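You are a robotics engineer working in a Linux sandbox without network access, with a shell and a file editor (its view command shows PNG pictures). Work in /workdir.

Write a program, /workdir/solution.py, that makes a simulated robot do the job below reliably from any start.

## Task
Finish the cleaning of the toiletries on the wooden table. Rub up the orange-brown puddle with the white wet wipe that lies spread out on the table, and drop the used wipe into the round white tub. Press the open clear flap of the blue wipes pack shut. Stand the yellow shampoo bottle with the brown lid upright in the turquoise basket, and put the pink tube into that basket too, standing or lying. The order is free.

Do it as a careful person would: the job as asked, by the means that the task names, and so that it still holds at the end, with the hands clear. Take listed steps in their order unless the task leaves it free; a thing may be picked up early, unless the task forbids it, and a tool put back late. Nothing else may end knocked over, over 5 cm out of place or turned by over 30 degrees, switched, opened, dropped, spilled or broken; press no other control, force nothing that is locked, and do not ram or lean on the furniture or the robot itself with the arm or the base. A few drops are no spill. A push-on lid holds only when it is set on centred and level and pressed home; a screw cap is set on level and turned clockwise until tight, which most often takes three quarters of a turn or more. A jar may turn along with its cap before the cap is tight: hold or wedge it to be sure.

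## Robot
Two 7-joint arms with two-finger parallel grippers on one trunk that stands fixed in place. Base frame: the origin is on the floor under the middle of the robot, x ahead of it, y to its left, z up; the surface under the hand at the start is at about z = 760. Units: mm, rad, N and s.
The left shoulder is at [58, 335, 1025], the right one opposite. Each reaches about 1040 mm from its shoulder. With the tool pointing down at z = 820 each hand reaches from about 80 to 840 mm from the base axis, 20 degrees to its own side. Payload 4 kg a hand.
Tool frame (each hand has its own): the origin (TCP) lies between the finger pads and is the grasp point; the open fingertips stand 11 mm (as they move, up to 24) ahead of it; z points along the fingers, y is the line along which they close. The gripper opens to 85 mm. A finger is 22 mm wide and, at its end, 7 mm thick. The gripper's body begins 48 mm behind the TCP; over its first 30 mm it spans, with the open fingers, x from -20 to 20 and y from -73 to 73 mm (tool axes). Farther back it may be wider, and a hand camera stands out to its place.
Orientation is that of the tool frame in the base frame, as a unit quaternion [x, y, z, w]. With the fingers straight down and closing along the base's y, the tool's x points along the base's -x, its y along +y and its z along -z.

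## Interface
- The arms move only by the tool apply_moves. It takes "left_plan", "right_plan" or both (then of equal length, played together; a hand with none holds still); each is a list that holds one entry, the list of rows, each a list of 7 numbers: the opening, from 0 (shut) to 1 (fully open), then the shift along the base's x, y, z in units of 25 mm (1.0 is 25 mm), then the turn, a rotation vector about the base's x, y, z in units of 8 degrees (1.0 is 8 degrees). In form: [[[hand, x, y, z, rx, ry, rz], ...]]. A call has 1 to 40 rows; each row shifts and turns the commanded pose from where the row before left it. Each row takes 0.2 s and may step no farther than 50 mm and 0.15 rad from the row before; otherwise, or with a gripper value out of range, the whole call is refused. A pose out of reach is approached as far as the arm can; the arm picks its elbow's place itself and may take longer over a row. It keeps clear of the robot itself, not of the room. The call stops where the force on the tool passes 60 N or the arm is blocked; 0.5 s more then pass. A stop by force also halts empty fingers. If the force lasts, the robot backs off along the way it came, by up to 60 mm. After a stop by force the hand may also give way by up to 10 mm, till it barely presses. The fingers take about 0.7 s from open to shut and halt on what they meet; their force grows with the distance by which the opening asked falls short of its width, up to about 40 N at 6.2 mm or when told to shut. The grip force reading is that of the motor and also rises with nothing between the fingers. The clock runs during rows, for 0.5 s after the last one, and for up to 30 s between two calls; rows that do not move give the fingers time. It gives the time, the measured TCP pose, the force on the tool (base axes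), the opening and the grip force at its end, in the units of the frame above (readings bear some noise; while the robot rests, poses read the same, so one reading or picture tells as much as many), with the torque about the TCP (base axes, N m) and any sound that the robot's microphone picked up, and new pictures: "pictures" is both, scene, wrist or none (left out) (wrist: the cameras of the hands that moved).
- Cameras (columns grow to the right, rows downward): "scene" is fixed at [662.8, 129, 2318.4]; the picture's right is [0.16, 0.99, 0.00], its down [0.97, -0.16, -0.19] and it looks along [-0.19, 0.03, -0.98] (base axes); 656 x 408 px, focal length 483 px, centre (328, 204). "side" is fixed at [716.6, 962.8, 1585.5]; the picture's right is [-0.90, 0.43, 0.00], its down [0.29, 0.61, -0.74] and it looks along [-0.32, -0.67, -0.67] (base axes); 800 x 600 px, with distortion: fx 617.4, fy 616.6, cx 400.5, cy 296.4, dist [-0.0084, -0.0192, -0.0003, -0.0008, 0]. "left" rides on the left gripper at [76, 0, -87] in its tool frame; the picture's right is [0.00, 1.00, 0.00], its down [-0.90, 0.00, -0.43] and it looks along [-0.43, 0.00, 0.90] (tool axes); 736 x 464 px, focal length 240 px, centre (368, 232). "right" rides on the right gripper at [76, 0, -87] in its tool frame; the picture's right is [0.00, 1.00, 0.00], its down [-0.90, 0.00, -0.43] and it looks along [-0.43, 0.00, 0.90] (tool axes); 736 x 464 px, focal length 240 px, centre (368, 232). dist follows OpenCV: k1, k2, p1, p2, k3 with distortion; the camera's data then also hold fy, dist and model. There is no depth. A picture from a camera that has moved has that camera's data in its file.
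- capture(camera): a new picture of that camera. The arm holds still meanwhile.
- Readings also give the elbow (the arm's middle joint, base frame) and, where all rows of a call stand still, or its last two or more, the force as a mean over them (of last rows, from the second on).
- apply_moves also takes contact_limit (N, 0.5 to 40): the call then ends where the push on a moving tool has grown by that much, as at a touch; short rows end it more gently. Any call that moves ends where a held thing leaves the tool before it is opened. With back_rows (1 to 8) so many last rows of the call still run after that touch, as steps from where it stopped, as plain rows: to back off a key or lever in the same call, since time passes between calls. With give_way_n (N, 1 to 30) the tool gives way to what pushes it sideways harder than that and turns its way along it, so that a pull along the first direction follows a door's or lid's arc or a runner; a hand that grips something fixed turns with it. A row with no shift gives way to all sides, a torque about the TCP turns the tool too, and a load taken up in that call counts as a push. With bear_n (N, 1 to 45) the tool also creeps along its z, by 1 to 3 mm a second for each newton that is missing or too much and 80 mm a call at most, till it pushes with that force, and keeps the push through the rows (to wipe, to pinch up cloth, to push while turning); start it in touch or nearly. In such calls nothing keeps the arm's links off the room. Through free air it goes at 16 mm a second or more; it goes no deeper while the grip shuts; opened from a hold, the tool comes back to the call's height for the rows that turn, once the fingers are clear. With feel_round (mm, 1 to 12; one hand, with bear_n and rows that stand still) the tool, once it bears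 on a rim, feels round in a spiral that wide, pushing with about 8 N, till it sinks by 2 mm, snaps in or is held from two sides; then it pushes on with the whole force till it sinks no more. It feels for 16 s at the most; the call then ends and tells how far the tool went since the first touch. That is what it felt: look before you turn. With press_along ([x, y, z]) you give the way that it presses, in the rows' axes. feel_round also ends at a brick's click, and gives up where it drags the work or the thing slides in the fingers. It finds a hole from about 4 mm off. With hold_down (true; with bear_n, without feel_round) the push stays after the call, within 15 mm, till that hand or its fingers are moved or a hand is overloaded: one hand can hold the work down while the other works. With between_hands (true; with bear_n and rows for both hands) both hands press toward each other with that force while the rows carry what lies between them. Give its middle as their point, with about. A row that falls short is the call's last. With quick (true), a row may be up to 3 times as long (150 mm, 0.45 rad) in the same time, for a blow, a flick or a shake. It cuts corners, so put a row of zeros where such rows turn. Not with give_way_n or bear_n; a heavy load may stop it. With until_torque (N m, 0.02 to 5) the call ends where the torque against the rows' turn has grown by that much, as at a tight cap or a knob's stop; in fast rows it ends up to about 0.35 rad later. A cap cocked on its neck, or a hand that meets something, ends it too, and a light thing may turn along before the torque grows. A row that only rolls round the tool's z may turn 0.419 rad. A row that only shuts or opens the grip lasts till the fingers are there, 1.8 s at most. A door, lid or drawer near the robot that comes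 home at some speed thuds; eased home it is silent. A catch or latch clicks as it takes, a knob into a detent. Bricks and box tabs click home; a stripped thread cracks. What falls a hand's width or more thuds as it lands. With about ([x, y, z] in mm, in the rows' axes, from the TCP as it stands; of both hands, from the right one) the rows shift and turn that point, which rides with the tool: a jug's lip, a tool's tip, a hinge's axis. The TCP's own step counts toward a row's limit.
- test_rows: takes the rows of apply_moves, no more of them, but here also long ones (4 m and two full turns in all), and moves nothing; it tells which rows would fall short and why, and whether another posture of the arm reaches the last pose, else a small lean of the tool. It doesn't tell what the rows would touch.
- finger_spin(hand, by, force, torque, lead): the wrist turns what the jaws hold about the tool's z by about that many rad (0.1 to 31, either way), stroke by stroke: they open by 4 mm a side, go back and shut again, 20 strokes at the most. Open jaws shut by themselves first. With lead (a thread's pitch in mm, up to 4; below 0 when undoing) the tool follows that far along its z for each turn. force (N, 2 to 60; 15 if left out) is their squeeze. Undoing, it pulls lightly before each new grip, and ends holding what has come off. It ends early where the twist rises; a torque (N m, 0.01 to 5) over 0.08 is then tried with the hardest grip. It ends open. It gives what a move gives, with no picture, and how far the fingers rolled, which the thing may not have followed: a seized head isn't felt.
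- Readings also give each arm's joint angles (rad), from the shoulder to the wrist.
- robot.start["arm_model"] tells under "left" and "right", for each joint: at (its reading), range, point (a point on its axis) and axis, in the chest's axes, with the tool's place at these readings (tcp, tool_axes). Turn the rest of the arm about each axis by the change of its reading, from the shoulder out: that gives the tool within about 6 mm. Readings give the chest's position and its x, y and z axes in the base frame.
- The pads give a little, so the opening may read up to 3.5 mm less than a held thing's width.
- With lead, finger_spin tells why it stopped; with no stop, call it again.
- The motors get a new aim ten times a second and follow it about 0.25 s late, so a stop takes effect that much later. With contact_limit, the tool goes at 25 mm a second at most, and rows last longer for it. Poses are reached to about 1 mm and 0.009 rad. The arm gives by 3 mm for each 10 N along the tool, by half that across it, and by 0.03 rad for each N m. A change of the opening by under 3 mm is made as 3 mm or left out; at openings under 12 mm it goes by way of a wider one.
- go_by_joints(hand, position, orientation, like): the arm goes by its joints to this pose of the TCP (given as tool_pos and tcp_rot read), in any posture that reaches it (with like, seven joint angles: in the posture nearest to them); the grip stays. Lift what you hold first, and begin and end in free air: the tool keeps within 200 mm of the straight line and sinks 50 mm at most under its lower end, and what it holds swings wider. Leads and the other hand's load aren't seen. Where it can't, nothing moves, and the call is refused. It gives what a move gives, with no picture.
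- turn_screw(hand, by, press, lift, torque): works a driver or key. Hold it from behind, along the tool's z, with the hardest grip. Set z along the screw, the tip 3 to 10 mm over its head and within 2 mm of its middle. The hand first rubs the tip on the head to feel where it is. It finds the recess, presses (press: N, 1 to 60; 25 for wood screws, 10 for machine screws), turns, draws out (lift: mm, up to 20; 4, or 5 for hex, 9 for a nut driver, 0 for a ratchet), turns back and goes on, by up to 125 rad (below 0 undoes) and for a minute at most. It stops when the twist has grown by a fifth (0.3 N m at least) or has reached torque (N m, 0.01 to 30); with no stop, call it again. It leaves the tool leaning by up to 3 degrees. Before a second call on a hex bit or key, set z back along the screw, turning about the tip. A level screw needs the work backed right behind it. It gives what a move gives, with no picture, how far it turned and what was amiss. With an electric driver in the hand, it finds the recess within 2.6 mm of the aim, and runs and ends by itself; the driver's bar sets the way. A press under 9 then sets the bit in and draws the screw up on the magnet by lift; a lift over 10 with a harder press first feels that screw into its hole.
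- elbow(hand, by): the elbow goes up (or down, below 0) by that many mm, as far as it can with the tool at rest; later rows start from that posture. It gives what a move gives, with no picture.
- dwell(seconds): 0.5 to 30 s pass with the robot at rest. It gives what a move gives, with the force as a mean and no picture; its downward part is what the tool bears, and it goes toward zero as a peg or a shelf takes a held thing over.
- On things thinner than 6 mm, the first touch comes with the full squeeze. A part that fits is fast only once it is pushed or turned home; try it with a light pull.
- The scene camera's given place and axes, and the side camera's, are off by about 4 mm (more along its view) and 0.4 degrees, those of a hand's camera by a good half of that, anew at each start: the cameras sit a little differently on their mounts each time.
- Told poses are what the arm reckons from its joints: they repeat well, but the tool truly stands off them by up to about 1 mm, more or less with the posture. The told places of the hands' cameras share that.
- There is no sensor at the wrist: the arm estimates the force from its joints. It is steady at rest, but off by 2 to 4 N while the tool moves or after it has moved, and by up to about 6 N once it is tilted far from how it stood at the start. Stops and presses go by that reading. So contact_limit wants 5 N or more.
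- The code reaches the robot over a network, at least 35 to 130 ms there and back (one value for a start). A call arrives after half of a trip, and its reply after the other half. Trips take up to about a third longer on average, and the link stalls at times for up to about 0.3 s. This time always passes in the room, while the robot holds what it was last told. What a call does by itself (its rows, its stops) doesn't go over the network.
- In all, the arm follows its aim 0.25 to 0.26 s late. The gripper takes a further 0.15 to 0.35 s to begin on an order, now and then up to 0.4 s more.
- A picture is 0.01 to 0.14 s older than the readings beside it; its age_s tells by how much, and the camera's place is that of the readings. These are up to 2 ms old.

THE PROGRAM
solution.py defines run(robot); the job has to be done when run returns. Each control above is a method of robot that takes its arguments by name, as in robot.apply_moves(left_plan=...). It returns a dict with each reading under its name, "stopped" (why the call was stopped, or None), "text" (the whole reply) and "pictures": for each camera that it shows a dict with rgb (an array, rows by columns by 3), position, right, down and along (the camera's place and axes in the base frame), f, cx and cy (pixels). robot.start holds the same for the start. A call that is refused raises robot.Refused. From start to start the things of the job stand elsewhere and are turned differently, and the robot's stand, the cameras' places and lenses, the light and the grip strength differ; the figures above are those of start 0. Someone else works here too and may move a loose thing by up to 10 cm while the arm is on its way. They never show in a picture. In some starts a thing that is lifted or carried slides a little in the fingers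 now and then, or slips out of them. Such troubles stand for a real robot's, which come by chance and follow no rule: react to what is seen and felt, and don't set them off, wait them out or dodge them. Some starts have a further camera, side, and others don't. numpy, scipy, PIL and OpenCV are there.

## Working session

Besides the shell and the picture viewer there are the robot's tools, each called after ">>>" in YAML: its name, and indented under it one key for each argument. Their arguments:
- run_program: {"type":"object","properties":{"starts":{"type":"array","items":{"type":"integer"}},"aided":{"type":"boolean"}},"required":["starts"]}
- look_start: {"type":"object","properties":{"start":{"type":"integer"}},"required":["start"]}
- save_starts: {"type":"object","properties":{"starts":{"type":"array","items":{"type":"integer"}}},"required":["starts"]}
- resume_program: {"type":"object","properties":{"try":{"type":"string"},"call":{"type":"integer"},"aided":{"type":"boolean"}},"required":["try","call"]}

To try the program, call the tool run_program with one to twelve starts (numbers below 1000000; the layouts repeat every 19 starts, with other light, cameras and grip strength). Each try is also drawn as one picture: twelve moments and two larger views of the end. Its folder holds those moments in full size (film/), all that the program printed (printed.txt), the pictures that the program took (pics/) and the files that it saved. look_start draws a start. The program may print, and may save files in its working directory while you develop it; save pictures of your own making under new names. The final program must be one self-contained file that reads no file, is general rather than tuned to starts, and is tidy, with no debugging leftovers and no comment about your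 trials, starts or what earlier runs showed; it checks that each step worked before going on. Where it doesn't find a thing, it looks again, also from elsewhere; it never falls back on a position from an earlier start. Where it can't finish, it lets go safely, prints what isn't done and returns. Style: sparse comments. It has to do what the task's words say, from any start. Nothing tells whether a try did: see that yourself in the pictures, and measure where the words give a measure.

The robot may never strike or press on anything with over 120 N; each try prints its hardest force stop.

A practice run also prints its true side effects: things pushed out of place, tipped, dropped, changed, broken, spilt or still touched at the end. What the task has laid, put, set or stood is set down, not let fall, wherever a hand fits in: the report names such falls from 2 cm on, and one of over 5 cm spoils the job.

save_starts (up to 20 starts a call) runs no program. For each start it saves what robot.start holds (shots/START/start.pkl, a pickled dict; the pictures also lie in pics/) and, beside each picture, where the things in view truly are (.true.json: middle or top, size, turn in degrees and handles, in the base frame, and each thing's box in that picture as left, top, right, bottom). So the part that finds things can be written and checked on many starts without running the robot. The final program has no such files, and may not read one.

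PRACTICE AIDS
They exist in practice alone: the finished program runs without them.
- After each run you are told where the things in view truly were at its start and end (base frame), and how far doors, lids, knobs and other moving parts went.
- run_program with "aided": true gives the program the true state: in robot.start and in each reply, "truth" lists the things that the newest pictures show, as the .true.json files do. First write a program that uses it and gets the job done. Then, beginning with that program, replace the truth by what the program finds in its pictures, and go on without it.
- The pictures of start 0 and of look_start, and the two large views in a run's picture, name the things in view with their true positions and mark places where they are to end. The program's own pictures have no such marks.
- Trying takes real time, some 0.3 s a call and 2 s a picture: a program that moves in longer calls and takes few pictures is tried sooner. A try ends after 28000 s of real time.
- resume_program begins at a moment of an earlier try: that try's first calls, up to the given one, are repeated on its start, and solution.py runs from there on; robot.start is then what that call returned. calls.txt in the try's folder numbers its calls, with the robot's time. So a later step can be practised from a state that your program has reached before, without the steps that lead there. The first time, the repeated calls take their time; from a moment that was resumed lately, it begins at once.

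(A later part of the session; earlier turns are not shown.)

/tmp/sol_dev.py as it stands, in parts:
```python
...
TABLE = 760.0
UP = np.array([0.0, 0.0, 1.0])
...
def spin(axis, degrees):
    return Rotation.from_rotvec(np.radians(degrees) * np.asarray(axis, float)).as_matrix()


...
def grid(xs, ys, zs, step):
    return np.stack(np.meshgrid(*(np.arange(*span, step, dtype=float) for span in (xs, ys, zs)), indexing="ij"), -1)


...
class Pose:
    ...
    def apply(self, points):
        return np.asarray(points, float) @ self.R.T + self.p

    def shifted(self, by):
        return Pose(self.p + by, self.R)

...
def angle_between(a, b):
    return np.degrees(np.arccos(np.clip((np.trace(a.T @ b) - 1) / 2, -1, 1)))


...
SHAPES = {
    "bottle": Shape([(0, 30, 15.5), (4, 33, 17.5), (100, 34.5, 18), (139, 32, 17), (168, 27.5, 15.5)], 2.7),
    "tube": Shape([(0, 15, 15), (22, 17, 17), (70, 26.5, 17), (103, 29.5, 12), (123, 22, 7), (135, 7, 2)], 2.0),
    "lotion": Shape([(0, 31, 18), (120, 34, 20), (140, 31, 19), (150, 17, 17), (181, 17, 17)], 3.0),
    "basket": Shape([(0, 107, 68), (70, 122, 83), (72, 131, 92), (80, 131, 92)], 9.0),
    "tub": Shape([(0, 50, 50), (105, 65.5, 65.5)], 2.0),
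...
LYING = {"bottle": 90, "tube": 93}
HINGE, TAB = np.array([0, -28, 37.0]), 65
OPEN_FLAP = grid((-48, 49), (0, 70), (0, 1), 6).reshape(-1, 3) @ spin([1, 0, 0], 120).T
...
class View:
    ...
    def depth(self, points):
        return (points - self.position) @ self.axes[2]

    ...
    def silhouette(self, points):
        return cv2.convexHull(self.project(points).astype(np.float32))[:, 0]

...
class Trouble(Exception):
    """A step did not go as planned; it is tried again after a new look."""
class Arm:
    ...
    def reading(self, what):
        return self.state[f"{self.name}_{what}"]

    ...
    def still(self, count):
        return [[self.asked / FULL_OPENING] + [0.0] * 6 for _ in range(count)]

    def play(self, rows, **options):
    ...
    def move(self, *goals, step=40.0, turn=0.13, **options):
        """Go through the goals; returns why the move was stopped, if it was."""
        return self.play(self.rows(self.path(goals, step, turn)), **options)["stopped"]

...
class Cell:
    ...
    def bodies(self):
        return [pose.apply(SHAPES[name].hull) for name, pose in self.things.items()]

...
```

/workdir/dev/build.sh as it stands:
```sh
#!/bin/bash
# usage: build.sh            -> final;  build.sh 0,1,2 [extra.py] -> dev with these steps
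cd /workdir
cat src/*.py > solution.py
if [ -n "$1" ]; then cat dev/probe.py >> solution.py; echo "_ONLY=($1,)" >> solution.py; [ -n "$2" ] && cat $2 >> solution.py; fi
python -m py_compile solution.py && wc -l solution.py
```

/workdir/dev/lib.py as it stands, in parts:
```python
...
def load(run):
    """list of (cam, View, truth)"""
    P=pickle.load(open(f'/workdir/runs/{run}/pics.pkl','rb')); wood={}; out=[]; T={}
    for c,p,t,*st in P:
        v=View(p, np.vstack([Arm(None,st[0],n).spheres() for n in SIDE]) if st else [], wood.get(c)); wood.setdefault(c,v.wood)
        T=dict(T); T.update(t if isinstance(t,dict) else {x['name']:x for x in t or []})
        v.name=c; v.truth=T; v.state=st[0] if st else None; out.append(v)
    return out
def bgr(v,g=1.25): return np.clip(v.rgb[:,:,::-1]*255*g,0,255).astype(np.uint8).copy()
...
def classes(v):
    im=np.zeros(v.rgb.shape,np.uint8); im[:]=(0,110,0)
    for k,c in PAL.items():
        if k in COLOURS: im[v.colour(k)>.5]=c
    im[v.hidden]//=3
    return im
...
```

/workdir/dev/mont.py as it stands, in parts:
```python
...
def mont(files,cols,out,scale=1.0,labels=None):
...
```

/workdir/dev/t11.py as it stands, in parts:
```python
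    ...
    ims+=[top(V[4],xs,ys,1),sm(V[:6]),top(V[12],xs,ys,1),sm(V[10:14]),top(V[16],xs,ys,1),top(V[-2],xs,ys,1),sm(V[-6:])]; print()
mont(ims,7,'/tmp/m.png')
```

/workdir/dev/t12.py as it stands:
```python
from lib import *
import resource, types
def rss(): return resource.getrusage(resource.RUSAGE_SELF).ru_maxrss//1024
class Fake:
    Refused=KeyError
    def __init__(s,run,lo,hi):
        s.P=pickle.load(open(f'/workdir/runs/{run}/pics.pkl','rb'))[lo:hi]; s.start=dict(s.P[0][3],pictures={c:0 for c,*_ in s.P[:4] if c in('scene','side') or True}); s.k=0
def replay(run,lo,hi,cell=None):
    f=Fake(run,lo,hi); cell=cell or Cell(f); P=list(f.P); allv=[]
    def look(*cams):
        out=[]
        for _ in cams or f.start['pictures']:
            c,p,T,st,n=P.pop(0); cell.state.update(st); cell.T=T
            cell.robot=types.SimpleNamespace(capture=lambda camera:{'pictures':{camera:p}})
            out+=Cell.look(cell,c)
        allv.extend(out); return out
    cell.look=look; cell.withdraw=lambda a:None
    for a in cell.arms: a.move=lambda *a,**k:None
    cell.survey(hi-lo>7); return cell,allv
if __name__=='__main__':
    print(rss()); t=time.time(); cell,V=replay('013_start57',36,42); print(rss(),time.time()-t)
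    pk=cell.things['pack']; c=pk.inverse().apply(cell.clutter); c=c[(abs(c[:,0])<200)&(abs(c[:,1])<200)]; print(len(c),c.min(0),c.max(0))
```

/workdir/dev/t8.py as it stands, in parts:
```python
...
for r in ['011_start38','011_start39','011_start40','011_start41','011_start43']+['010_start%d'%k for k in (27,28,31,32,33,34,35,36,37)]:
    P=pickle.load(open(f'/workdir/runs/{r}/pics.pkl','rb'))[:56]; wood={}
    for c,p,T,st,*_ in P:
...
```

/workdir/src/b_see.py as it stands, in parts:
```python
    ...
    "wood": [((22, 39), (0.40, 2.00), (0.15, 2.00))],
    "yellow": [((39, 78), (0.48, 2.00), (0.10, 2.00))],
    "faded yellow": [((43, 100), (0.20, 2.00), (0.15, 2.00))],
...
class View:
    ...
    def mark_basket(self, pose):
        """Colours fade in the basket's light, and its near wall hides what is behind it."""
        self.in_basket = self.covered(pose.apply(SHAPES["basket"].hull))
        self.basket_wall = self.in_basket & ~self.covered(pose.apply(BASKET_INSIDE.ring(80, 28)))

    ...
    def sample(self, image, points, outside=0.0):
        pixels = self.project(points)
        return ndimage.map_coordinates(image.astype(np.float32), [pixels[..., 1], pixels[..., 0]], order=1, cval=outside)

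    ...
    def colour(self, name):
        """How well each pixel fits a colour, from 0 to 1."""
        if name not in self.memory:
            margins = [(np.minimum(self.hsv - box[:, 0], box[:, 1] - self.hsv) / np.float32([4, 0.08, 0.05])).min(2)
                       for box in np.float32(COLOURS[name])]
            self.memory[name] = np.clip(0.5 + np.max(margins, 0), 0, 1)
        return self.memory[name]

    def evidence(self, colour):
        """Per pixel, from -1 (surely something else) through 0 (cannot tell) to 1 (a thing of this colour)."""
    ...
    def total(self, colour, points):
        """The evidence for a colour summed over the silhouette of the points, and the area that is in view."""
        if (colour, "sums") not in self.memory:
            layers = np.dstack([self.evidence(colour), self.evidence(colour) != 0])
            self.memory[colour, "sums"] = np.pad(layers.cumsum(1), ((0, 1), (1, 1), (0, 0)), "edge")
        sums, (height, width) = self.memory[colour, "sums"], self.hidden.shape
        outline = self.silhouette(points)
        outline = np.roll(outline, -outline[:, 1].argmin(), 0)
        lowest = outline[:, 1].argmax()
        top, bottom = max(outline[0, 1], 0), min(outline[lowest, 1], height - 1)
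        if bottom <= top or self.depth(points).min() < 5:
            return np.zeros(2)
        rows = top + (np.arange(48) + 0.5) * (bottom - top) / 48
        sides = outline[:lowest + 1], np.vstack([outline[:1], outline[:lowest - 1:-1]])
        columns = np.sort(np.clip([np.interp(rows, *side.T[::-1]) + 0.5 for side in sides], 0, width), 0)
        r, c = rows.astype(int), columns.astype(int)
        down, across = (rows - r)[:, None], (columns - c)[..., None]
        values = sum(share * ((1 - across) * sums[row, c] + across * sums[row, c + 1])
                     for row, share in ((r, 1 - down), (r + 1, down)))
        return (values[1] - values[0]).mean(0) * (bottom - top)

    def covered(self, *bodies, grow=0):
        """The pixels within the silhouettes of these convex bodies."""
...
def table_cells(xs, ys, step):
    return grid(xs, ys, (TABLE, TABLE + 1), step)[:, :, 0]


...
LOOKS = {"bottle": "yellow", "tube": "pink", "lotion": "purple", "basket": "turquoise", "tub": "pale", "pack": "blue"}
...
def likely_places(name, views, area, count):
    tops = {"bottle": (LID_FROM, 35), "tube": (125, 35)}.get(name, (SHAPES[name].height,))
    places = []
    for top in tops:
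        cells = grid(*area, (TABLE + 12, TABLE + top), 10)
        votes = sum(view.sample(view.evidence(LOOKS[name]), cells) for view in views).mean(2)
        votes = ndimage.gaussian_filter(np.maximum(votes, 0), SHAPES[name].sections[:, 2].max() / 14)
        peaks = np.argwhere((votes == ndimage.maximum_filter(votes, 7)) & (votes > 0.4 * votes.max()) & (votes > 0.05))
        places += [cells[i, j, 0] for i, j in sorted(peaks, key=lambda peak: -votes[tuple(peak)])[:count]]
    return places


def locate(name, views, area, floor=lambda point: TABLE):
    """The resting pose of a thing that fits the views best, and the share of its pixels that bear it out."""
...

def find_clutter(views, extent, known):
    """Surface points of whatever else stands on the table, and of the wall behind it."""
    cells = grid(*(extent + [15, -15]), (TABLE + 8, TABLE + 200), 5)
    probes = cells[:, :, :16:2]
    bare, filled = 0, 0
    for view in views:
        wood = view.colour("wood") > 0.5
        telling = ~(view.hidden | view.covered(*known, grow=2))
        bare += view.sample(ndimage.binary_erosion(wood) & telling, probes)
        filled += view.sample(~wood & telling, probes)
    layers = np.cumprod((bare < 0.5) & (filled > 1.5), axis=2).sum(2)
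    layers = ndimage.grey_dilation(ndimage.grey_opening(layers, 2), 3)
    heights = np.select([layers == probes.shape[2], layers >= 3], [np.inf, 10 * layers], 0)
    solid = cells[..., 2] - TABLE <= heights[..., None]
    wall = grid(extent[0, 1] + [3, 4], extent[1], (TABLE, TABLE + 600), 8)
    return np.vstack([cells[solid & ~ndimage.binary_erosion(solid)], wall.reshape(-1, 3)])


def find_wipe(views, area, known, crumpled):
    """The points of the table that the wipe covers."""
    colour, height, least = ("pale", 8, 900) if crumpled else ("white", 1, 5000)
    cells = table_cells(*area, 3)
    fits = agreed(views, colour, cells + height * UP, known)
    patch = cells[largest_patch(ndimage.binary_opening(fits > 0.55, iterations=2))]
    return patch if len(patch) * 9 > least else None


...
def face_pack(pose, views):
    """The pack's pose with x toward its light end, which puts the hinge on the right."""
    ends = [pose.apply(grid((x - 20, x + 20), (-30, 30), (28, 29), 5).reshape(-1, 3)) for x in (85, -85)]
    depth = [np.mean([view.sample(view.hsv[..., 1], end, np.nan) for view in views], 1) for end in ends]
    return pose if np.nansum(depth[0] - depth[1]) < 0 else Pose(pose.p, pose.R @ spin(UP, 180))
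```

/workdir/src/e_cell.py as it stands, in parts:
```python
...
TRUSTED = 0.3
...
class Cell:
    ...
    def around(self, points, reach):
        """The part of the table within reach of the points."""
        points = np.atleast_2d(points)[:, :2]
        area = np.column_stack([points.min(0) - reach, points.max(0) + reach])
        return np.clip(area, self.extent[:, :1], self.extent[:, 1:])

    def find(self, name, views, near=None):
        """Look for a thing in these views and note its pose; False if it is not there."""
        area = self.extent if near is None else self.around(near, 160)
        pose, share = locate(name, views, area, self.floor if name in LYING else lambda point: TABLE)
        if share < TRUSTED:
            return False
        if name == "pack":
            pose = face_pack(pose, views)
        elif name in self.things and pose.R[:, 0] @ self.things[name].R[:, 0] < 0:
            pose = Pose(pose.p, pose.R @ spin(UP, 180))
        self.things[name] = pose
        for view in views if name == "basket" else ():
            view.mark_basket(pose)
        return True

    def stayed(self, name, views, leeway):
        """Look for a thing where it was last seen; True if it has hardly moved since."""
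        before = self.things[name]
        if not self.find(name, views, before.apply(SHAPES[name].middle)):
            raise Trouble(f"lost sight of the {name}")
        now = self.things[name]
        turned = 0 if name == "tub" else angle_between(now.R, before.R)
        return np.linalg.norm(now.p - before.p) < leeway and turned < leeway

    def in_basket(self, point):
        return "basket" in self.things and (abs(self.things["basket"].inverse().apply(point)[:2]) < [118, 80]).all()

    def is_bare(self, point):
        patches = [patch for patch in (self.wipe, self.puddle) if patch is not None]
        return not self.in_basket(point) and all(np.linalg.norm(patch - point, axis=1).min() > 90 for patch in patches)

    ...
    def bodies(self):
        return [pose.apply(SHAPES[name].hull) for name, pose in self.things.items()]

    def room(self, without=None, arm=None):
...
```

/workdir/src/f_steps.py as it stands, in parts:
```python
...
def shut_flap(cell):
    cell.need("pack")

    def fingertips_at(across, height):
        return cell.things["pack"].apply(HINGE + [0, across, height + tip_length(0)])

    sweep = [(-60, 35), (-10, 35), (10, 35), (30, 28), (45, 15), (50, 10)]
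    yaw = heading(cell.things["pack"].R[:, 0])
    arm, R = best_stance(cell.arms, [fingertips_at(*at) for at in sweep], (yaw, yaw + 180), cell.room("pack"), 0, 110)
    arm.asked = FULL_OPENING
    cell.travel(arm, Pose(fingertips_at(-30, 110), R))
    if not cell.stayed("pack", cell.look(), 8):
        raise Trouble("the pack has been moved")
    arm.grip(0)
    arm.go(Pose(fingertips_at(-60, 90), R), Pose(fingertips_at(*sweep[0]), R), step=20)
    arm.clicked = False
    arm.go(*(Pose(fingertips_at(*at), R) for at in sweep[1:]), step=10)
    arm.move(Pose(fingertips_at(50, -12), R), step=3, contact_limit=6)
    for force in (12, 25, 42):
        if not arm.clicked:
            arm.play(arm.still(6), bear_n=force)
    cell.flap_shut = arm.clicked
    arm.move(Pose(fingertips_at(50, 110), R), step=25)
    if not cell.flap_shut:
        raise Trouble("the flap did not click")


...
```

```bash
cd /workdir && python - <<'E'
s=open('src/b_see.py').read()
s=s.replace("np.pad(layers.cumsum(1), ","np.pad(layers.cumsum(1, np.float32), ")
a=s.index('def find_clutter'); b=s.index('def find_wipe')
s=s[:a]+'''def find_clutter(views, extent, known):
    """Surface points of whatever else stands on the table, and of the wall behind it."""
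    cells = table_cells(*(extent + [15, -15]), 5)
    levels = np.arange(8, 200, 5)
    bare, filled = np.zeros((2, *cells.shape[:2], 8), np.float32)
    for view in views:
        wood = view.colour("wood") > 0.5
        telling = ~(view.hidden | view.covered(*known, grow=2))
        for counts, pixels in ((bare, ndimage.binary_erosion(wood) & telling), (filled, ~wood & telling)):
            counts += np.dstack([view.sample(pixels, cells + level * UP) for level in levels[:16:2]])
    layers = np.cumprod((bare < 0.5) & (filled > 1.5), axis=2).sum(2)
    layers = ndimage.grey_dilation(ndimage.grey_opening(layers, 2), 3)
    solid = levels <= np.select([layers == 8, layers >= 3], [np.inf, 10 * layers], 0)[..., None]
    i, j, k = np.nonzero(solid & ~ndimage.binary_erosion(solid))
    wall = grid(extent[0, 1] + [3, 4], extent[1], (TABLE, TABLE + 600), 8)
    return np.vstack([cells[i, j] + levels[k, None] * UP, wall.reshape(-1, 3)])


'''+s[b:]
s=s.replace('''        votes = sum(view.sample(view.evidence(LOOKS[name]), cells) for view in views).mean(2)
''','''        votes = np.mean([sum(view.sample(view.evidence(LOOKS[name]), layer) for view in views) for layer in np.moveaxis(cells, 2, 0)], 0)
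''').replace("ndimage.map_coordinates(image.astype(np.float32),","ndimage.map_coordinates(np.asarray(image, np.float32),")
open('src/b_see.py','w').write(s)

s=open('src/e_cell.py').read()
a=s.index('    def find(self'); b=s.index('    def in_basket')
s=s[:a]+'''    def find(self, name, views, near=None):
        """Look for a thing in these views and note its pose; False if it is not there."""
        area = self.extent if near is None else self.around(near, 160)
        pose, share = locate(name, views, area, self.floor if name in LYING else lambda point: TABLE)
        before = self.things.get(name)
        expected = pose is not None and before is not None and np.linalg.norm(pose.p - before.p) < 12
        for view in views:
            view.memory.clear()
        if share < (TRUSTED / 2 if expected else TRUSTED):
            return False
        if name == "pack":
            pose = face_pack(pose, views)
        elif before is not None and pose.R[:, 0] @ before.R[:, 0] < 0:
            pose = Pose(pose.p, pose.R @ spin(UP, 180))
        self.things[name] = pose
        if name == "basket":
            for view in views:
                view.mark_basket(pose)
        return True

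    def stayed(self, name, views, leeway):
        """Look for a thing where it was last seen; True if it has hardly moved since."""
        before = self.things[name]
        if not self.find(name, views, before.apply(SHAPES[name].middle)):
            raise Trouble(f"lost sight of the {name}")
        now = self.things[name]
        turned = 0 if name == "tub" else angle_between(now.R, before.R)
        return np.linalg.norm(now.p - before.p) < leeway and turned < leeway

'''+s[b:]
s=s.replace('''        return [pose.apply(SHAPES[name].hull) for name, pose in self.things.items()]
''','''        flap = [self.things["pack"].apply(HINGE + OPEN_FLAP)] if "pack" in self.things else []
        return flap + [pose.apply(SHAPES[name].hull) for name, pose in self.things.items()]
''')
open('src/e_cell.py','w').write(s)

s=open('src/f_steps.py').read()
s=s.replace('''    for force in (12, 25, 42):
        if not arm.clicked:
            arm.play(arm.still(6), bear_n=force)
''','''    for _ in range(10):
        if arm.clicked or arm.reading("force")[2] > 46:
            break
        arm.move(arm.pose.shifted(-2 * UP))
''')
open('src/f_steps.py','w').write(s)
E
python dev/t12.py
```

```text
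93
268 8.319947004318237
504 [-50.01847942 -97.71020196   8.        ] [ 38.97158705 -64.60060972  68.        ]
```

```bash
cd /workdir && cat > dev/t13.py <<'E'
from t12 import *
cell,V=replay('013_start57',36,42); pk=cell.things['pack']; ims=[]
for v in V:
    pts=pk.apply(grid((-100,101),(-130,71),(0,101),100).reshape(-1,3))
    if v.depth(pts).min()<5: continue
    sil=v.silhouette(pts); c=(sil.max(0)+sil.min(0))/2; r=np.ptp(sil,axis=0).max()*.5; S=300;k=S/2/r; M=np.array([[k,0,S/2-k*c[0]],[0,k,S/2-k*c[1]]])
    for src in (bgr(v),classes(v)):
        im=cv2.warpAffine(src,M,(S,S))
        for P in cell.bodies(): 
            if v.depth(P).min()>5: cv2.polylines(im,[np.int32((v.silhouette(P)*k+M[:,2])*16)],True,(0,0,255),1,cv2.LINE_AA,4)
        ims.append(im)
mont(ims[0::2]+ims[1::2],len(ims)//2,'/tmp/m.png',0.85)
E
python dev/t13.py
```

```text
(no output)
```

View /tmp/m.png

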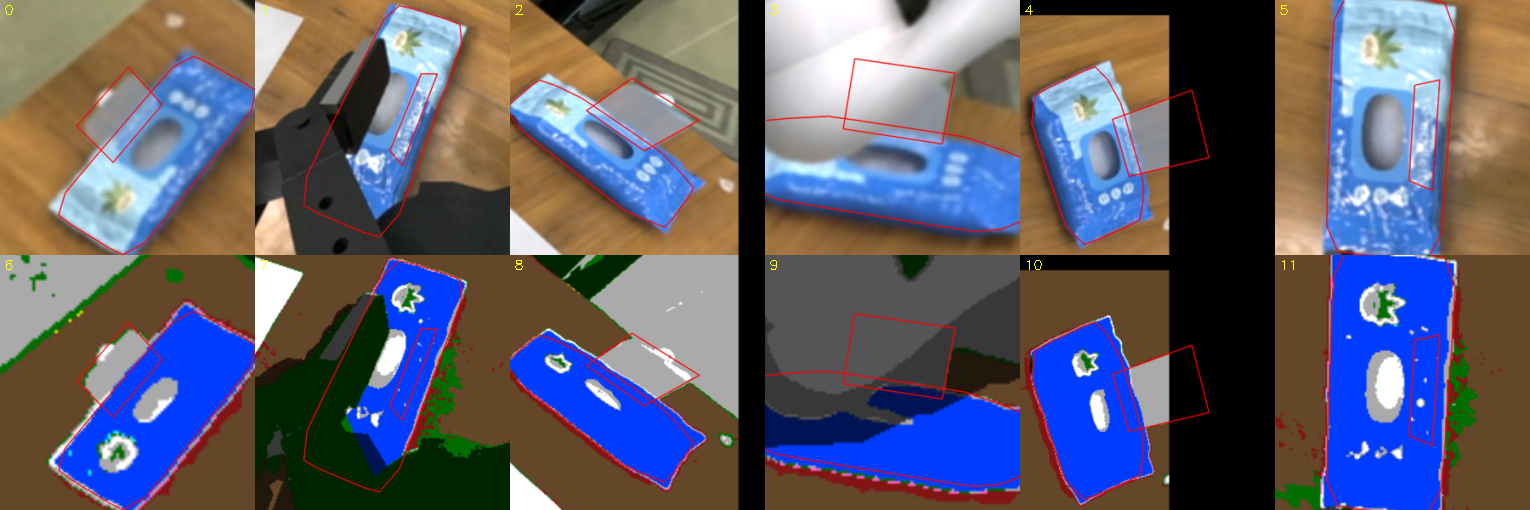

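```bash
cd /workdir && python - <<'E'
s=open('src/b_see.py').read()
s=s.replace('''    "yellow": [''','''    "sheen": [((25, 41), (0.20, 0.45), (0.50, 2.00))],
    "yellow": [''',1)
s=s.replace("(filled, ~wood & telling)",'(filled, other & telling)').replace('''        telling = ~(view.hidden | view.covered(*known, grow=2))
        for counts''','''        other = ~wood & (view.colour("sheen") < 0.5)
        telling = ~(view.hidden | view.covered(*known, grow=2))
        for counts''')
open('src/b_see.py','w').write(s)
E
cat > dev/t14.py <<'E'
from t12 import *
ims=[]
for r,lo in [('013_start57',36),('013_start58',0),('013_start60',0),('013_start65',0),('013_start68',0),('013_start63',0)]:
    P=pickle.load(open(f'runs/{r}/pics.pkl','rb')); n=6 if any(p[0]=='side' for p in P[:4]) else 5
    cell,V=replay(r,lo,lo+n); im=np.zeros((400,740,3),np.uint8)
    for p in cell.clutter[np.argsort(cell.clutter[:,2])]: cv2.circle(im,(int((1050-p[1])*.45),int((1020-p[0])*.45)),1,(0,int(min(255,(p[2]-760)*2.5)),255),-1)
    for b in cell.bodies(): cv2.polylines(im,[cv2.convexHull(np.int32((np.array([1050,1020])-b[:,1::-1])*.45))],True,(255,255,0))
    ims.append(im)
mont(ims,3,'/tmp/m.png',0.6)
E
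python dev/t14.py; dev/build.sh 0,1,2,3
```

```text
1285 solution.py
```

>>> run_program:
  starts: [64,66,67,69,70,71,72,73,74,75]
  aided: true

```text
start 64: the program ran to its end; ended at 283 s after 169 calls; force stops 0; side effects: none; picture: runs/014_start64/film.png
truly, at the start (base frame, mm): wet wipe middle [371.0, 25.0, 761.0], its own corners [[451.0, 91.0, 760.0], [273.0, 61.0, 760.0], [280.0, 24.0, 761.0], [457.0, 54.0, 761.0]], 66% lying open; waste tub middle [393.0, 632.0, 813.0], turned -154.0 degrees; wipes pack flap middle [434.0, -246.0, 823.0], turned to 120.0 degrees (shut 0.0, open 176.0); shampoo bottle middle [600.0, -36.0, 833.0], turned -171.0 degrees; basket top [671.0, 376.0, 764.0], turned 122.0 degrees; face wash tube middle [854.0, 272.0, 833.0], turned -82.0 degrees; plastic basket middle [671.0, 376.0, 800.0], turned 122.0 degrees; shampoo bottle lid middle [600.0, -36.0, 915.0], turned to -0.0 degrees (shut 0.0, open 150.0); wipes pack middle [427.0, -204.0, 778.0], turned -170.0 degrees
truly, at the end (base frame, mm): wet wipe middle [395.0, 628.0, 778.0], its own corners [[394.0, 681.0, 775.0], [390.0, 655.0, 764.0], [352.0, 615.0, 770.0], [416.0, 667.0, 765.0]], 23% lying open; waste tub middle [393.0, 632.0, 813.0], turned -154.0 degrees; wipes pack flap middle [427.0, -203.0, 797.0], turned to -0.0 degrees (shut 0.0, open 176.0); shampoo bottle middle [643.0, 425.0, 836.0], turned -154.0 degrees; basket top [671.0, 376.0, 764.0], turned 122.0 degrees; face wash tube middle [699.0, 336.0, 836.0], turned -64.0 degrees; plastic basket middle [671.0, 376.0, 800.0], turned 122.0 degrees; shampoo bottle lid middle [643.0, 425.0, 918.0], turned to -0.0 degrees (shut 0.0, open 150.0); wipes pack middle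 [427.0, -204.0, 778.0], turned -170.0 degrees; tube cap middle [699.0, 336.0, 774.0], turned -64.0 degrees; bottle cap middle [852.0, 188.0, 924.0], turned -87.0 degrees; body wash bottle lid middle [838.0, -198.0, 889.0], turned to -0.0 degrees (shut 0.0, open 150.0); sun lotion tube middle [833.0, -304.0, 833.0], turned -98.0 degrees
truly, parts that move: wipes pack flap turns from 0 (shut) to 176 (open) degrees: 120 at the start, -0 to 120 on the way, -0 at the end; shampoo bottle lid turns from 0 (shut) to 150 (open) degrees: -0 at the start, -0 to -0 on the way, -0 at the end; body wash bottle lid turns from 0 (shut) to 150 (open) degrees: -0 at the start, -0 to -0 on the way, -0 at the end; soap pump slides from 0 (shut) to 13 (open) mm: -0 at the start, -0 to -0 on the way, -0 at the end

start 66: the program ran to its end; ended at 311 s after 164 calls; force stops 0; side effects: none; picture: runs/014_start66/film.png
truly, at the start (base frame, mm): wet wipe middle [371.0, -25.0, 761.0], its own corners [[451.0, 41.0, 760.0], [273.0, 11.0, 760.0], [280.0, -26.0, 761.0], [457.0, 4.0, 761.0]], 66% lying open; waste tub middle [440.0, 490.0, 813.0], turned -106.0 degrees; wipes pack flap middle [434.0, -296.0, 823.0], turned to 120.0 degrees (shut 0.0, open 176.0); shampoo bottle middle [679.0, -118.0, 833.0], turned 40.0 degrees; basket top [574.0, 156.0, 764.0], turned 91.0 degrees; face wash tube middle [854.0, 222.0, 833.0], turned -82.0 degrees; plastic basket middle [574.0, 156.0, 800.0], turned 91.0 degrees; shampoo bottle lid middle [679.0, -118.0, 915.0], turned to -0.0 degrees (shut 0.0, open 150.0); wipes pack middle [427.0, -254.0, 778.0], turned -170.0 degrees
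truly, at the end (base frame, mm): wet wipe middle [444.0, 487.0, 775.0], its own corners [[435.0, 471.0, 764.0], [412.0, 491.0, 768.0], [410.0, 452.0, 764.0], [459.0, 490.0, 768.0]], 18% lying open; waste tub middle [440.0, 490.0, 813.0], turned -106.0 degrees; wipes pack flap middle [427.0, -253.0, 797.0], turned to -0.0 degrees (shut 0.0, open 176.0); shampoo bottle middle [574.0, 208.0, 836.0], turned 18.0 degrees; basket top [574.0, 156.0, 764.0], turned 91.0 degrees; face wash tube middle [574.0, 103.0, 836.0], turned -68.0 degrees; plastic basket middle [574.0, 156.0, 800.0], turned 91.0 degrees; shampoo bottle lid middle [574.0, 208.0, 918.0], turned to -0.0 degrees (shut 0.0, open 150.0); wipes pack middle [427.0, -254.0, 778.0], turned -170.0 degrees; tube cap middle [574.0, 103.0, 774.0], turned -68.0 degrees; body wash bottle lid middle [838.0, -248.0, 889.0], turned to -0.0 degrees (shut 0.0, open 150.0); bottle cap middle [840.0, -147.0, 932.0], turned -90.0 degrees; sun lotion tube middle [833.0, -354.0, 833.0], turned -98.0 degrees; bottle cap middle [852.0, 138.0, 924.0], turned -87.0 degrees
truly, parts that move: wipes pack flap turns from 0 (shut) to 176 (open) degrees: 120 at the start, -0 to 120 on the way, -0 at the end; shampoo bottle lid turns from 0 (shut) to 150 (open) degrees: -0 at the start, -0 to -0 on the way, -0 at the end; body wash bottle lid turns from 0 (shut) to 150 (open) degrees: -0 at the start, -0 to -0 on the way, -0 at the end

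start 67: the program ran to its end; ended at 259 s after 169 calls; force stops 0; side effects: none; picture: runs/014_start67/film.png
truly, at the start (base frame, mm): wet wipe middle [421.0, 25.0, 761.0], its own corners [[501.0, 91.0, 760.0], [323.0, 61.0, 760.0], [330.0, 24.0, 761.0], [507.0, 54.0, 761.0]], 66% lying open; waste tub middle [342.0, 377.0, 813.0], turned -72.0 degrees; wipes pack flap middle [484.0, -246.0, 823.0], turned to 120.0 degrees (shut 0.0, open 176.0); shampoo bottle middle [618.0, 58.0, 833.0], turned -41.0 degrees; basket top [680.0, 438.0, 764.0], turned -158.0 degrees; face wash tube middle [904.0, 272.0, 833.0], turned -82.0 degrees; plastic basket middle [680.0, 438.0, 800.0], turned -158.0 degrees; shampoo bottle lid middle [618.0, 58.0, 915.0], turned to -0.0 degrees (shut 0.0, open 150.0); wipes pack middle [477.0, -204.0, 778.0], turned -170.0 degrees
truly, at the end (base frame, mm): wet wipe middle [336.0, 372.0, 781.0], its own corners [[363.0, 422.0, 775.0], [341.0, 396.0, 771.0], [338.0, 395.0, 764.0], [377.0, 394.0, 766.0]], 21% lying open; waste tub middle [342.0, 377.0, 813.0], turned -72.0 degrees; wipes pack flap middle [477.0, -203.0, 797.0], turned to -0.0 degrees (shut 0.0, open 176.0); shampoo bottle middle [651.0, 426.0, 836.0], turned -30.0 degrees; basket top [680.0, 438.0, 764.0], turned -158.0 degrees; face wash tube middle [732.0, 462.0, 836.0], turned -9.0 degrees; plastic basket middle [680.0, 438.0, 800.0], turned -158.0 degrees; shampoo bottle lid middle [651.0, 426.0, 918.0], turned to -0.0 degrees (shut 0.0, open 150.0); wipes pack middle [477.0, -204.0, 778.0], turned -170.0 degrees; tube cap middle [732.0, 462.0, 774.0], turned -9.0 degrees
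truly, parts that move: wipes pack flap turns from 0 (shut) to 176 (open) degrees: 120 at the start, -0 to 120 on the way, -0 at the end; shampoo bottle lid turns from 0 (shut) to 150 (open) degrees: -0 at the start, -0 to -0 on the way, -0 at the end; soap pump slides from 0 (shut) to 13 (open) mm: -0 at the start, -0 to -0 on the way, -0 at the end; body wash bottle lid turns from 0 (shut) to 150 (open) degrees: -0 at the start, -0 to -0 on the way, -0 at the end

start 69: the program ran to its end; ended at 290 s after 157 calls; force stops 0; side effects: none; picture: runs/014_start69/film.png
truly, at the start (base frame, mm): wet wipe middle [421.0, -25.0, 761.0], its own corners [[501.0, 41.0, 760.0], [323.0, 11.0, 760.0], [330.0, -26.0, 761.0], [507.0, 4.0, 761.0]], 66% lying open; waste tub middle [355.0, 297.0, 813.0], turned -7.0 degrees; wipes pack flap middle [484.0, -296.0, 823.0], turned to 120.0 degrees (shut 0.0, open 176.0); shampoo bottle middle [714.0, -120.0, 833.0], turned -57.0 degrees; basket top [681.0, 178.0, 764.0], turned 111.0 degrees; face wash tube middle [904.0, 222.0, 833.0], turned -82.0 degrees; plastic basket middle [681.0, 178.0, 800.0], turned 111.0 degrees; wipes pack middle [477.0, -254.0, 778.0], turned -170.0 degrees; shampoo bottle lid middle [714.0, -120.0, 915.0], turned to -0.0 degrees (shut 0.0, open 150.0)
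truly, at the end (base frame, mm): wet wipe middle [356.0, 289.0, 771.0], its own corners [[336.0, 334.0, 764.0], [345.0, 295.0, 764.0], [332.0, 258.0, 794.0], [353.0, 342.0, 777.0]], 23% lying open; waste tub middle [355.0, 297.0, 813.0], turned -7.0 degrees; wipes pack flap middle [477.0, -253.0, 797.0], turned to -0.0 degrees (shut 0.0, open 176.0); shampoo bottle middle [659.0, 230.0, 836.0], turned 18.0 degrees; basket top [681.0, 178.0, 764.0], turned 111.0 degrees; face wash tube middle [700.0, 129.0, 836.0], turned -64.0 degrees; plastic basket middle [681.0, 178.0, 800.0], turned 111.0 degrees; shampoo bottle lid middle [659.0, 230.0, 918.0], turned to -0.0 degrees (shut 0.0, open 150.0); wipes pack middle [477.0, -254.0, 778.0], turned -170.0 degrees; tube cap middle [700.0, 129.0, 774.0], turned -64.0 degrees
truly, parts that move: wipes pack flap turns from 0 (shut) to 176 (open) degrees: 120 at the start, -0 to 120 on the way, -0 at the end; shampoo bottle lid turns from 0 (shut) to 150 (open) degrees: -0 at the start, -0 to -0 on the way, -0 at the end; body wash bottle lid turns from 0 (shut) to 150 (open) degrees: -0 at the start, -0 to -0 on the way, -0 at the end

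start 70: the program ran to its end; ended at 302 s after 164 calls; force stops 0; side effects: none; picture: runs/014_start70/film.png
truly, at the start (base frame, mm): wet wipe middle [371.0, -125.0, 761.0], its own corners [[451.0, -59.0, 760.0], [273.0, -89.0, 760.0], [280.0, -126.0, 761.0], [457.0, -96.0, 761.0]], 66% lying open; waste tub middle [465.0, 361.0, 813.0], turned -33.0 degrees; wipes pack flap middle [434.0, -396.0, 823.0], turned to 120.0 degrees (shut 0.0, open 176.0); shampoo bottle middle [611.0, -120.0, 833.0], turned 57.0 degrees; basket top [639.0, 65.0, 764.0], turned -169.0 degrees; face wash tube middle [854.0, 122.0, 833.0], turned -82.0 degrees; plastic basket middle [639.0, 65.0, 800.0], turned -169.0 degrees; shampoo bottle lid middle [611.0, -120.0, 915.0], turned to -0.0 degrees (shut 0.0, open 150.0); wipes pack middle [427.0, -354.0, 778.0], turned -170.0 degrees; bottle cap middle [851.0, 38.0, 924.0], turned -87.0 degrees
truly, at the end (base frame, mm): wet wipe middle [465.0, 361.0, 774.0], its own corners [[502.0, 391.0, 764.0], [462.0, 398.0, 764.0], [453.0, 387.0, 764.0], [516.0, 359.0, 780.0]], 21% lying open; waste tub middle [465.0, 361.0, 813.0], turned -33.0 degrees; wipes pack flap middle [427.0, -353.0, 797.0], turned to -0.0 degrees (shut 0.0, open 176.0); shampoo bottle middle [585.0, 52.0, 836.0], turned 94.0 degrees; basket top [639.0, 65.0, 764.0], turned -169.0 degrees; face wash tube middle [690.0, 73.0, 836.0], turned -6.0 degrees; plastic basket middle [639.0, 65.0, 800.0], turned -169.0 degrees; wipes pack middle [427.0, -354.0, 778.0], turned -170.0 degrees; shampoo bottle lid middle [585.0, 52.0, 918.0], turned to -0.0 degrees (shut 0.0, open 150.0); bottle cap middle [840.0, -247.0, 932.0], turned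 -90.0 degrees; sponge middle [550.0, 570.0, 776.0]; body wash bottle lid middle [838.0, -348.0, 889.0], turned to -0.0 degrees (shut 0.0, open 150.0); bottle cap middle [854.0, -159.0, 920.0], turned -88.0 degrees; tall lotion bottle middle [840.0, -247.0, 846.0], turned -90.0 degrees; body wash bottle middle [838.0, -348.0, 821.0], turned -89.0 degrees
truly, parts that move: wipes pack flap turns from 0 (shut) to 176 (open) degrees: 120 at the start, -0 to 120 on the way, -0 at the end; shampoo bottle lid turns from 0 (shut) to 150 (open) degrees: -0 at the start, -0 to -0 on the way, -0 at the end; body wash bottle lid turns from 0 (shut) to 150 (open) degrees: -0 at the start, -0 to -0 on the way, -0 at the end

start 71: the program ran to its end; ended at 289 s after 162 calls; force stops 0; side effects: none; picture: runs/014_start71/film.png
truly, at the start (base frame, mm): wet wipe middle [371.0, -25.0, 761.0], its own corners [[451.0, 41.0, 760.0], [273.0, 11.0, 760.0], [280.0, -26.0, 761.0], [457.0, 4.0, 761.0]], 66% lying open; waste tub middle [393.0, 419.0, 813.0], turned 73.0 degrees; wipes pack flap middle [434.0, -296.0, 823.0], turned to 120.0 degrees (shut 0.0, open 176.0); shampoo bottle middle [629.0, -5.0, 833.0], turned -168.0 degrees; basket top [678.0, 317.0, 764.0], turned 108.0 degrees; face wash tube middle [854.0, 222.0, 833.0], turned -82.0 degrees; plastic basket middle [678.0, 317.0, 800.0], turned 108.0 degrees; shampoo bottle lid middle [629.0, -5.0, 915.0], turned to -0.0 degrees (shut 0.0, open 150.0); bottle cap middle [852.0, 138.0, 924.0], turned -87.0 degrees; wipes pack middle [427.0, -254.0, 778.0], turned -170.0 degrees
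truly, at the end (base frame, mm): wet wipe middle [389.0, 413.0, 778.0], its own corners [[403.0, 466.0, 768.0], [383.0, 440.0, 764.0], [380.0, 421.0, 764.0], [426.0, 427.0, 796.0]], 18% lying open; waste tub middle [393.0, 419.0, 813.0], turned 73.0 degrees; wipes pack flap middle [427.0, -253.0, 797.0], turned to -0.0 degrees (shut 0.0, open 176.0); shampoo bottle middle [657.0, 366.0, 836.0], turned -153.0 degrees; basket top [678.0, 317.0, 764.0], turned 108.0 degrees; face wash tube middle [694.0, 274.0, 836.0], turned -72.0 degrees; plastic basket middle [678.0, 317.0, 800.0], turned 108.0 degrees; shampoo bottle lid middle [657.0, 366.0, 918.0], turned to -0.0 degrees (shut 0.0, open 150.0); wipes pack middle [427.0, -253.0, 778.0], turned -170.0 degrees; tube cap middle [694.0, 274.0, 774.0], turned -72.0 degrees; body wash bottle lid middle [838.0, -248.0, 889.0], turned to -0.0 degrees (shut 0.0, open 150.0); bottle cap middle [840.0, -147.0, 932.0], turned -90.0 degrees; sun lotion tube middle [833.0, -354.0, 833.0], turned -98.0 degrees; bottle cap middle [852.0, 138.0, 924.0], turned -87.0 degrees
truly, parts that move: wipes pack flap turns from 0 (shut) to 176 (open) degrees: 120 at the start, -0 to 120 on the way, -0 at the end; shampoo bottle lid turns from 0 (shut) to 150 (open) degrees: -0 at the start, -0 to -0 on the way, -0 at the end; body wash bottle lid turns from 0 (shut) to 150 (open) degrees: -0 at the start, -0 to -0 on the way, -0 at the end; soap pump slides from 0 (shut) to 13 (open) mm: -0 at the start, -0 to -0 on the way, -0 at the end

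start 72: the program ran to its end; ended at 279 s after 158 calls; force stops 0; side effects: none; picture: runs/014_start72/film.png
truly, at the start (base frame, mm): wet wipe middle [371.0, -75.0, 761.0], its own corners [[451.0, -9.0, 760.0], [273.0, -39.0, 760.0], [280.0, -76.0, 761.0], [457.0, -46.0, 761.0]], 66% lying open; waste tub middle [403.0, 392.0, 813.0], turned 160.0 degrees; wipes pack flap middle [434.0, -346.0, 823.0], turned to 120.0 degrees (shut 0.0, open 176.0); shampoo bottle middle [615.0, -46.0, 833.0], turned -58.0 degrees; basket top [658.0, 194.0, 764.0], turned 103.0 degrees; face wash tube middle [853.0, 172.0, 833.0], turned -82.0 degrees; plastic basket middle [658.0, 194.0, 800.0], turned 103.0 degrees; shampoo bottle lid middle [615.0, -46.0, 915.0], turned to -0.0 degrees (shut 0.0, open 150.0); wipes pack middle [427.0, -303.0, 778.0], turned -170.0 degrees
truly, at the end (base frame, mm): wet wipe middle [412.0, 386.0, 772.0], its own corners [[412.0, 424.0, 764.0], [379.0, 417.0, 764.0], [382.0, 399.0, 764.0], [444.0, 410.0, 789.0]], 19% lying open; waste tub middle [403.0, 392.0, 813.0], turned 160.0 degrees; wipes pack flap middle [427.0, -303.0, 797.0], turned to -0.0 degrees (shut 0.0, open 176.0); shampoo bottle middle [647.0, 249.0, 836.0], turned 13.0 degrees; basket top [658.0, 194.0, 764.0], turned 103.0 degrees; face wash tube middle [672.0, 145.0, 836.0], turned -69.0 degrees; plastic basket middle [658.0, 194.0, 800.0], turned 103.0 degrees; shampoo bottle lid middle [647.0, 249.0, 918.0], turned to -0.0 degrees (shut 0.0, open 150.0); wipes pack middle [427.0, -303.0, 778.0], turned -170.0 degrees; body wash bottle lid middle [839.0, -298.0, 889.0], turned to -0.0 degrees (shut 0.0, open 150.0); tube cap middle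 [672.0, 145.0, 774.0], turned -69.0 degrees; bottle cap middle [840.0, -197.0, 932.0], turned -90.0 degrees; sponge middle [550.0, 620.0, 776.0]; sun lotion tube middle [833.0, -403.0, 833.0], turned -98.0 degrees
truly, parts that move: wipes pack flap turns from 0 (shut) to 176 (open) degrees: 120 at the start, -0 to 120 on the way, -0 at the end; shampoo bottle lid turns from 0 (shut) to 150 (open) degrees: -0 at the start, -0 to -0 on the way, -0 at the end; body wash bottle lid turns from 0 (shut) to 150 (open) degrees: -0 at the start, -0 to -0 on the way, -0 at the end

start 73: the program ran to its end; ended at 294 s after 160 calls; force stops 0; side effects: none; picture: runs/014_start73/film.png
truly, at the start (base frame, mm): wet wipe middle [371.0, -75.0, 761.0], its own corners [[451.0, -9.0, 760.0], [273.0, -39.0, 760.0], [280.0, -76.0, 761.0], [457.0, -46.0, 761.0]], 66% lying open; waste tub middle [260.0, 443.0, 813.0], turned 90.0 degrees; wipes pack flap middle [434.0, -346.0, 823.0], turned to 120.0 degrees (shut 0.0, open 176.0); shampoo bottle middle [576.0, -112.0, 833.0], turned -164.0 degrees; basket top [608.0, 364.0, 764.0], turned -112.0 degrees; face wash tube middle [854.0, 172.0, 833.0], turned -82.0 degrees; plastic basket middle [608.0, 364.0, 800.0], turned -112.0 degrees; shampoo bottle lid middle [576.0, -112.0, 915.0], turned to -0.0 degrees (shut 0.0, open 150.0); wipes pack middle [427.0, -304.0, 778.0], turned -170.0 degrees; bottle cap middle [840.0, -197.0, 932.0], turned -90.0 degrees
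truly, at the end (base frame, mm): wet wipe middle [264.0, 438.0, 771.0], its own corners [[277.0, 477.0, 764.0], [259.0, 459.0, 764.0], [213.0, 434.0, 775.0], [293.0, 468.0, 771.0]], 23% lying open; waste tub middle [260.0, 443.0, 813.0], turned 90.0 degrees; wipes pack flap middle [427.0, -303.0, 797.0], turned to -0.0 degrees (shut 0.0, open 176.0); shampoo bottle middle [627.0, 417.0, 836.0], turned 165.0 degrees; basket top [608.0, 364.0, 764.0], turned -112.0 degrees; face wash tube middle [586.0, 321.0, 836.0], turned -70.0 degrees; plastic basket middle [608.0, 364.0, 800.0], turned -112.0 degrees; shampoo bottle lid middle [627.0, 417.0, 918.0], turned to -0.0 degrees (shut 0.0, open 150.0); wipes pack middle [427.0, -304.0, 778.0], turned -170.0 degrees; tube cap middle [586.0, 321.0, 774.0], turned -70.0 degrees; body wash bottle lid middle [838.0, -298.0, 889.0], turned to -0.0 degrees (shut 0.0, open 150.0); bottle cap middle [840.0, -197.0, 932.0], turned -90.0 degrees; sponge middle [550.0, 620.0, 776.0]; sun lotion tube middle [833.0, -404.0, 833.0], turned -98.0 degrees
truly, parts that move: wipes pack flap turns from 0 (shut) to 176 (open) degrees: 120 at the start, -0 to 120 on the way, -0 at the end; shampoo bottle lid turns from 0 (shut) to 150 (open) degrees: -0 at the start, -0 to -0 on the way, -0 at the end; body wash bottle lid turns from 0 (shut) to 150 (open) degrees: -0 at the start, -0 to -0 on the way, -0 at the end; soap pump slides from 0 (shut) to 13 (open) mm: -0 at the start, -0 to -0 on the way, -0 at the end

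start 74: the program ran to its end; ended at 283 s after 158 calls; force stops 0; side effects: none; picture: runs/014_start74/film.png
truly, at the start (base frame, mm): wet wipe middle [371.0, -25.0, 761.0], its own corners [[451.0, 41.0, 760.0], [273.0, 11.0, 760.0], [280.0, -26.0, 761.0], [457.0, 4.0, 761.0]], 66% lying open; waste tub middle [322.0, 283.0, 813.0], turned 89.0 degrees; wipes pack flap middle [434.0, -296.0, 823.0], turned to 120.0 degrees (shut 0.0, open 176.0); shampoo bottle middle [578.0, 103.0, 833.0], turned -91.0 degrees; basket top [637.0, 313.0, 764.0], turned 62.0 degrees; face wash tube middle [854.0, 222.0, 833.0], turned -82.0 degrees; plastic basket middle [637.0, 313.0, 800.0], turned 62.0 degrees; shampoo bottle lid middle [578.0, 103.0, 915.0], turned to -0.0 degrees (shut 0.0, open 150.0); wipes pack middle [427.0, -254.0, 778.0], turned -170.0 degrees
truly, at the end (base frame, mm): wet wipe middle [322.0, 274.0, 771.0], its own corners [[336.0, 319.0, 774.0], [317.0, 291.0, 764.0], [278.0, 286.0, 774.0], [343.0, 291.0, 773.0]], 18% lying open; waste tub middle [322.0, 283.0, 813.0], turned 89.0 degrees; wipes pack flap middle [427.0, -253.0, 797.0], turned to -0.0 degrees (shut 0.0, open 176.0); shampoo bottle middle [648.0, 340.0, 836.0], turned -79.0 degrees; basket top [637.0, 313.0, 764.0], turned 62.0 degrees; face wash tube middle [609.0, 269.0, 836.0], turned -78.0 degrees; plastic basket middle [637.0, 313.0, 800.0], turned 62.0 degrees; shampoo bottle lid middle [648.0, 340.0, 918.0], turned to -0.0 degrees (shut 0.0, open 150.0); wipes pack middle [427.0, -254.0, 778.0], turned -170.0 degrees; tube cap middle [609.0, 269.0, 774.0], turned -78.0 degrees; body wash bottle lid middle [838.0, -248.0, 889.0], turned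 to -0.0 degrees (shut 0.0, open 150.0); bottle cap middle [840.0, -147.0, 932.0], turned -90.0 degrees; sun lotion tube middle [833.0, -354.0, 833.0], turned -98.0 degrees; bottle cap middle [852.0, 138.0, 924.0], turned -87.0 degrees
truly, parts that move: wipes pack flap turns from 0 (shut) to 176 (open) degrees: 120 at the start, -0 to 120 on the way, -0 at the end; shampoo bottle lid turns from 0 (shut) to 150 (open) degrees: -0 at the start, -0 to -0 on the way, -0 at the end; body wash bottle lid turns from 0 (shut) to 150 (open) degrees: -0 at the start, -0 to -0 on the way, -0 at the end; soap pump slides from 0 (shut) to 13 (open) mm: -0 at the start, -0 to -0 on the way, -0 at the end

start 75: the program ran to its end; ended at 313 s after 161 calls; force stops 0; side effects: none; picture: runs/014_start75/film.png
truly, at the start (base frame, mm): wet wipe middle [371.0, -25.0, 761.0], its own corners [[451.0, 41.0, 760.0], [273.0, 11.0, 760.0], [280.0, -26.0, 761.0], [457.0, 4.0, 761.0]], 66% lying open; waste tub middle [343.0, 559.0, 813.0], turned -14.0 degrees; wipes pack flap middle [434.0, -296.0, 823.0], turned to 120.0 degrees (shut 0.0, open 176.0); shampoo bottle middle [519.0, -58.0, 833.0], turned -135.0 degrees; basket top [474.0, 332.0, 764.0], turned 4.0 degrees; face wash tube middle [853.0, 222.0, 833.0], turned -82.0 degrees; plastic basket middle [474.0, 332.0, 800.0], turned 4.0 degrees; shampoo bottle lid middle [519.0, -58.0, 915.0], turned to -0.0 degrees (shut 0.0, open 150.0); wipes pack middle [427.0, -253.0, 778.0], turned -170.0 degrees; bottle cap middle [840.0, -147.0, 932.0], turned -90.0 degrees
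truly, at the end (base frame, mm): wet wipe middle [351.0, 554.0, 773.0], its own corners [[355.0, 588.0, 764.0], [337.0, 594.0, 764.0], [343.0, 569.0, 764.0], [390.0, 559.0, 800.0]], 16% lying open; waste tub middle [343.0, 559.0, 813.0], turned -13.0 degrees; wipes pack flap middle [427.0, -253.0, 797.0], turned to -0.0 degrees (shut 0.0, open 176.0); shampoo bottle middle [445.0, 325.0, 836.0], turned -119.0 degrees; basket top [474.0, 332.0, 764.0], turned 4.0 degrees; face wash tube middle [528.0, 344.0, 836.0], turned -71.0 degrees; plastic basket middle [474.0, 332.0, 800.0], turned 4.0 degrees; shampoo bottle lid middle [445.0, 325.0, 918.0], turned to -0.0 degrees (shut 0.0, open 150.0); tube cap middle [528.0, 344.0, 774.0], turned -71.0 degrees; wipes pack middle [427.0, -253.0, 778.0], turned -170.0 degrees; body wash bottle lid middle [839.0, -248.0, 889.0], turned to -0.0 degrees (shut 0.0, open 150.0); bottle cap middle [840.0, -147.0, 932.0], turned -90.0 degrees; sun lotion tube middle [833.0, -353.0, 833.0], turned -98.0 degrees; bottle cap middle [851.0, 138.0, 924.0], turned -87.0 degrees
truly, parts that move: wipes pack flap turns from 0 (shut) to 176 (open) degrees: 120 at the start, -0 to 120 on the way, -0 at the end; shampoo bottle lid turns from 0 (shut) to 150 (open) degrees: -0 at the start, -0 to -0 on the way, -0 at the end; body wash bottle lid turns from 0 (shut) to 150 (open) degrees: -0 at the start, -0 to -0 on the way, -0 at the end
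```

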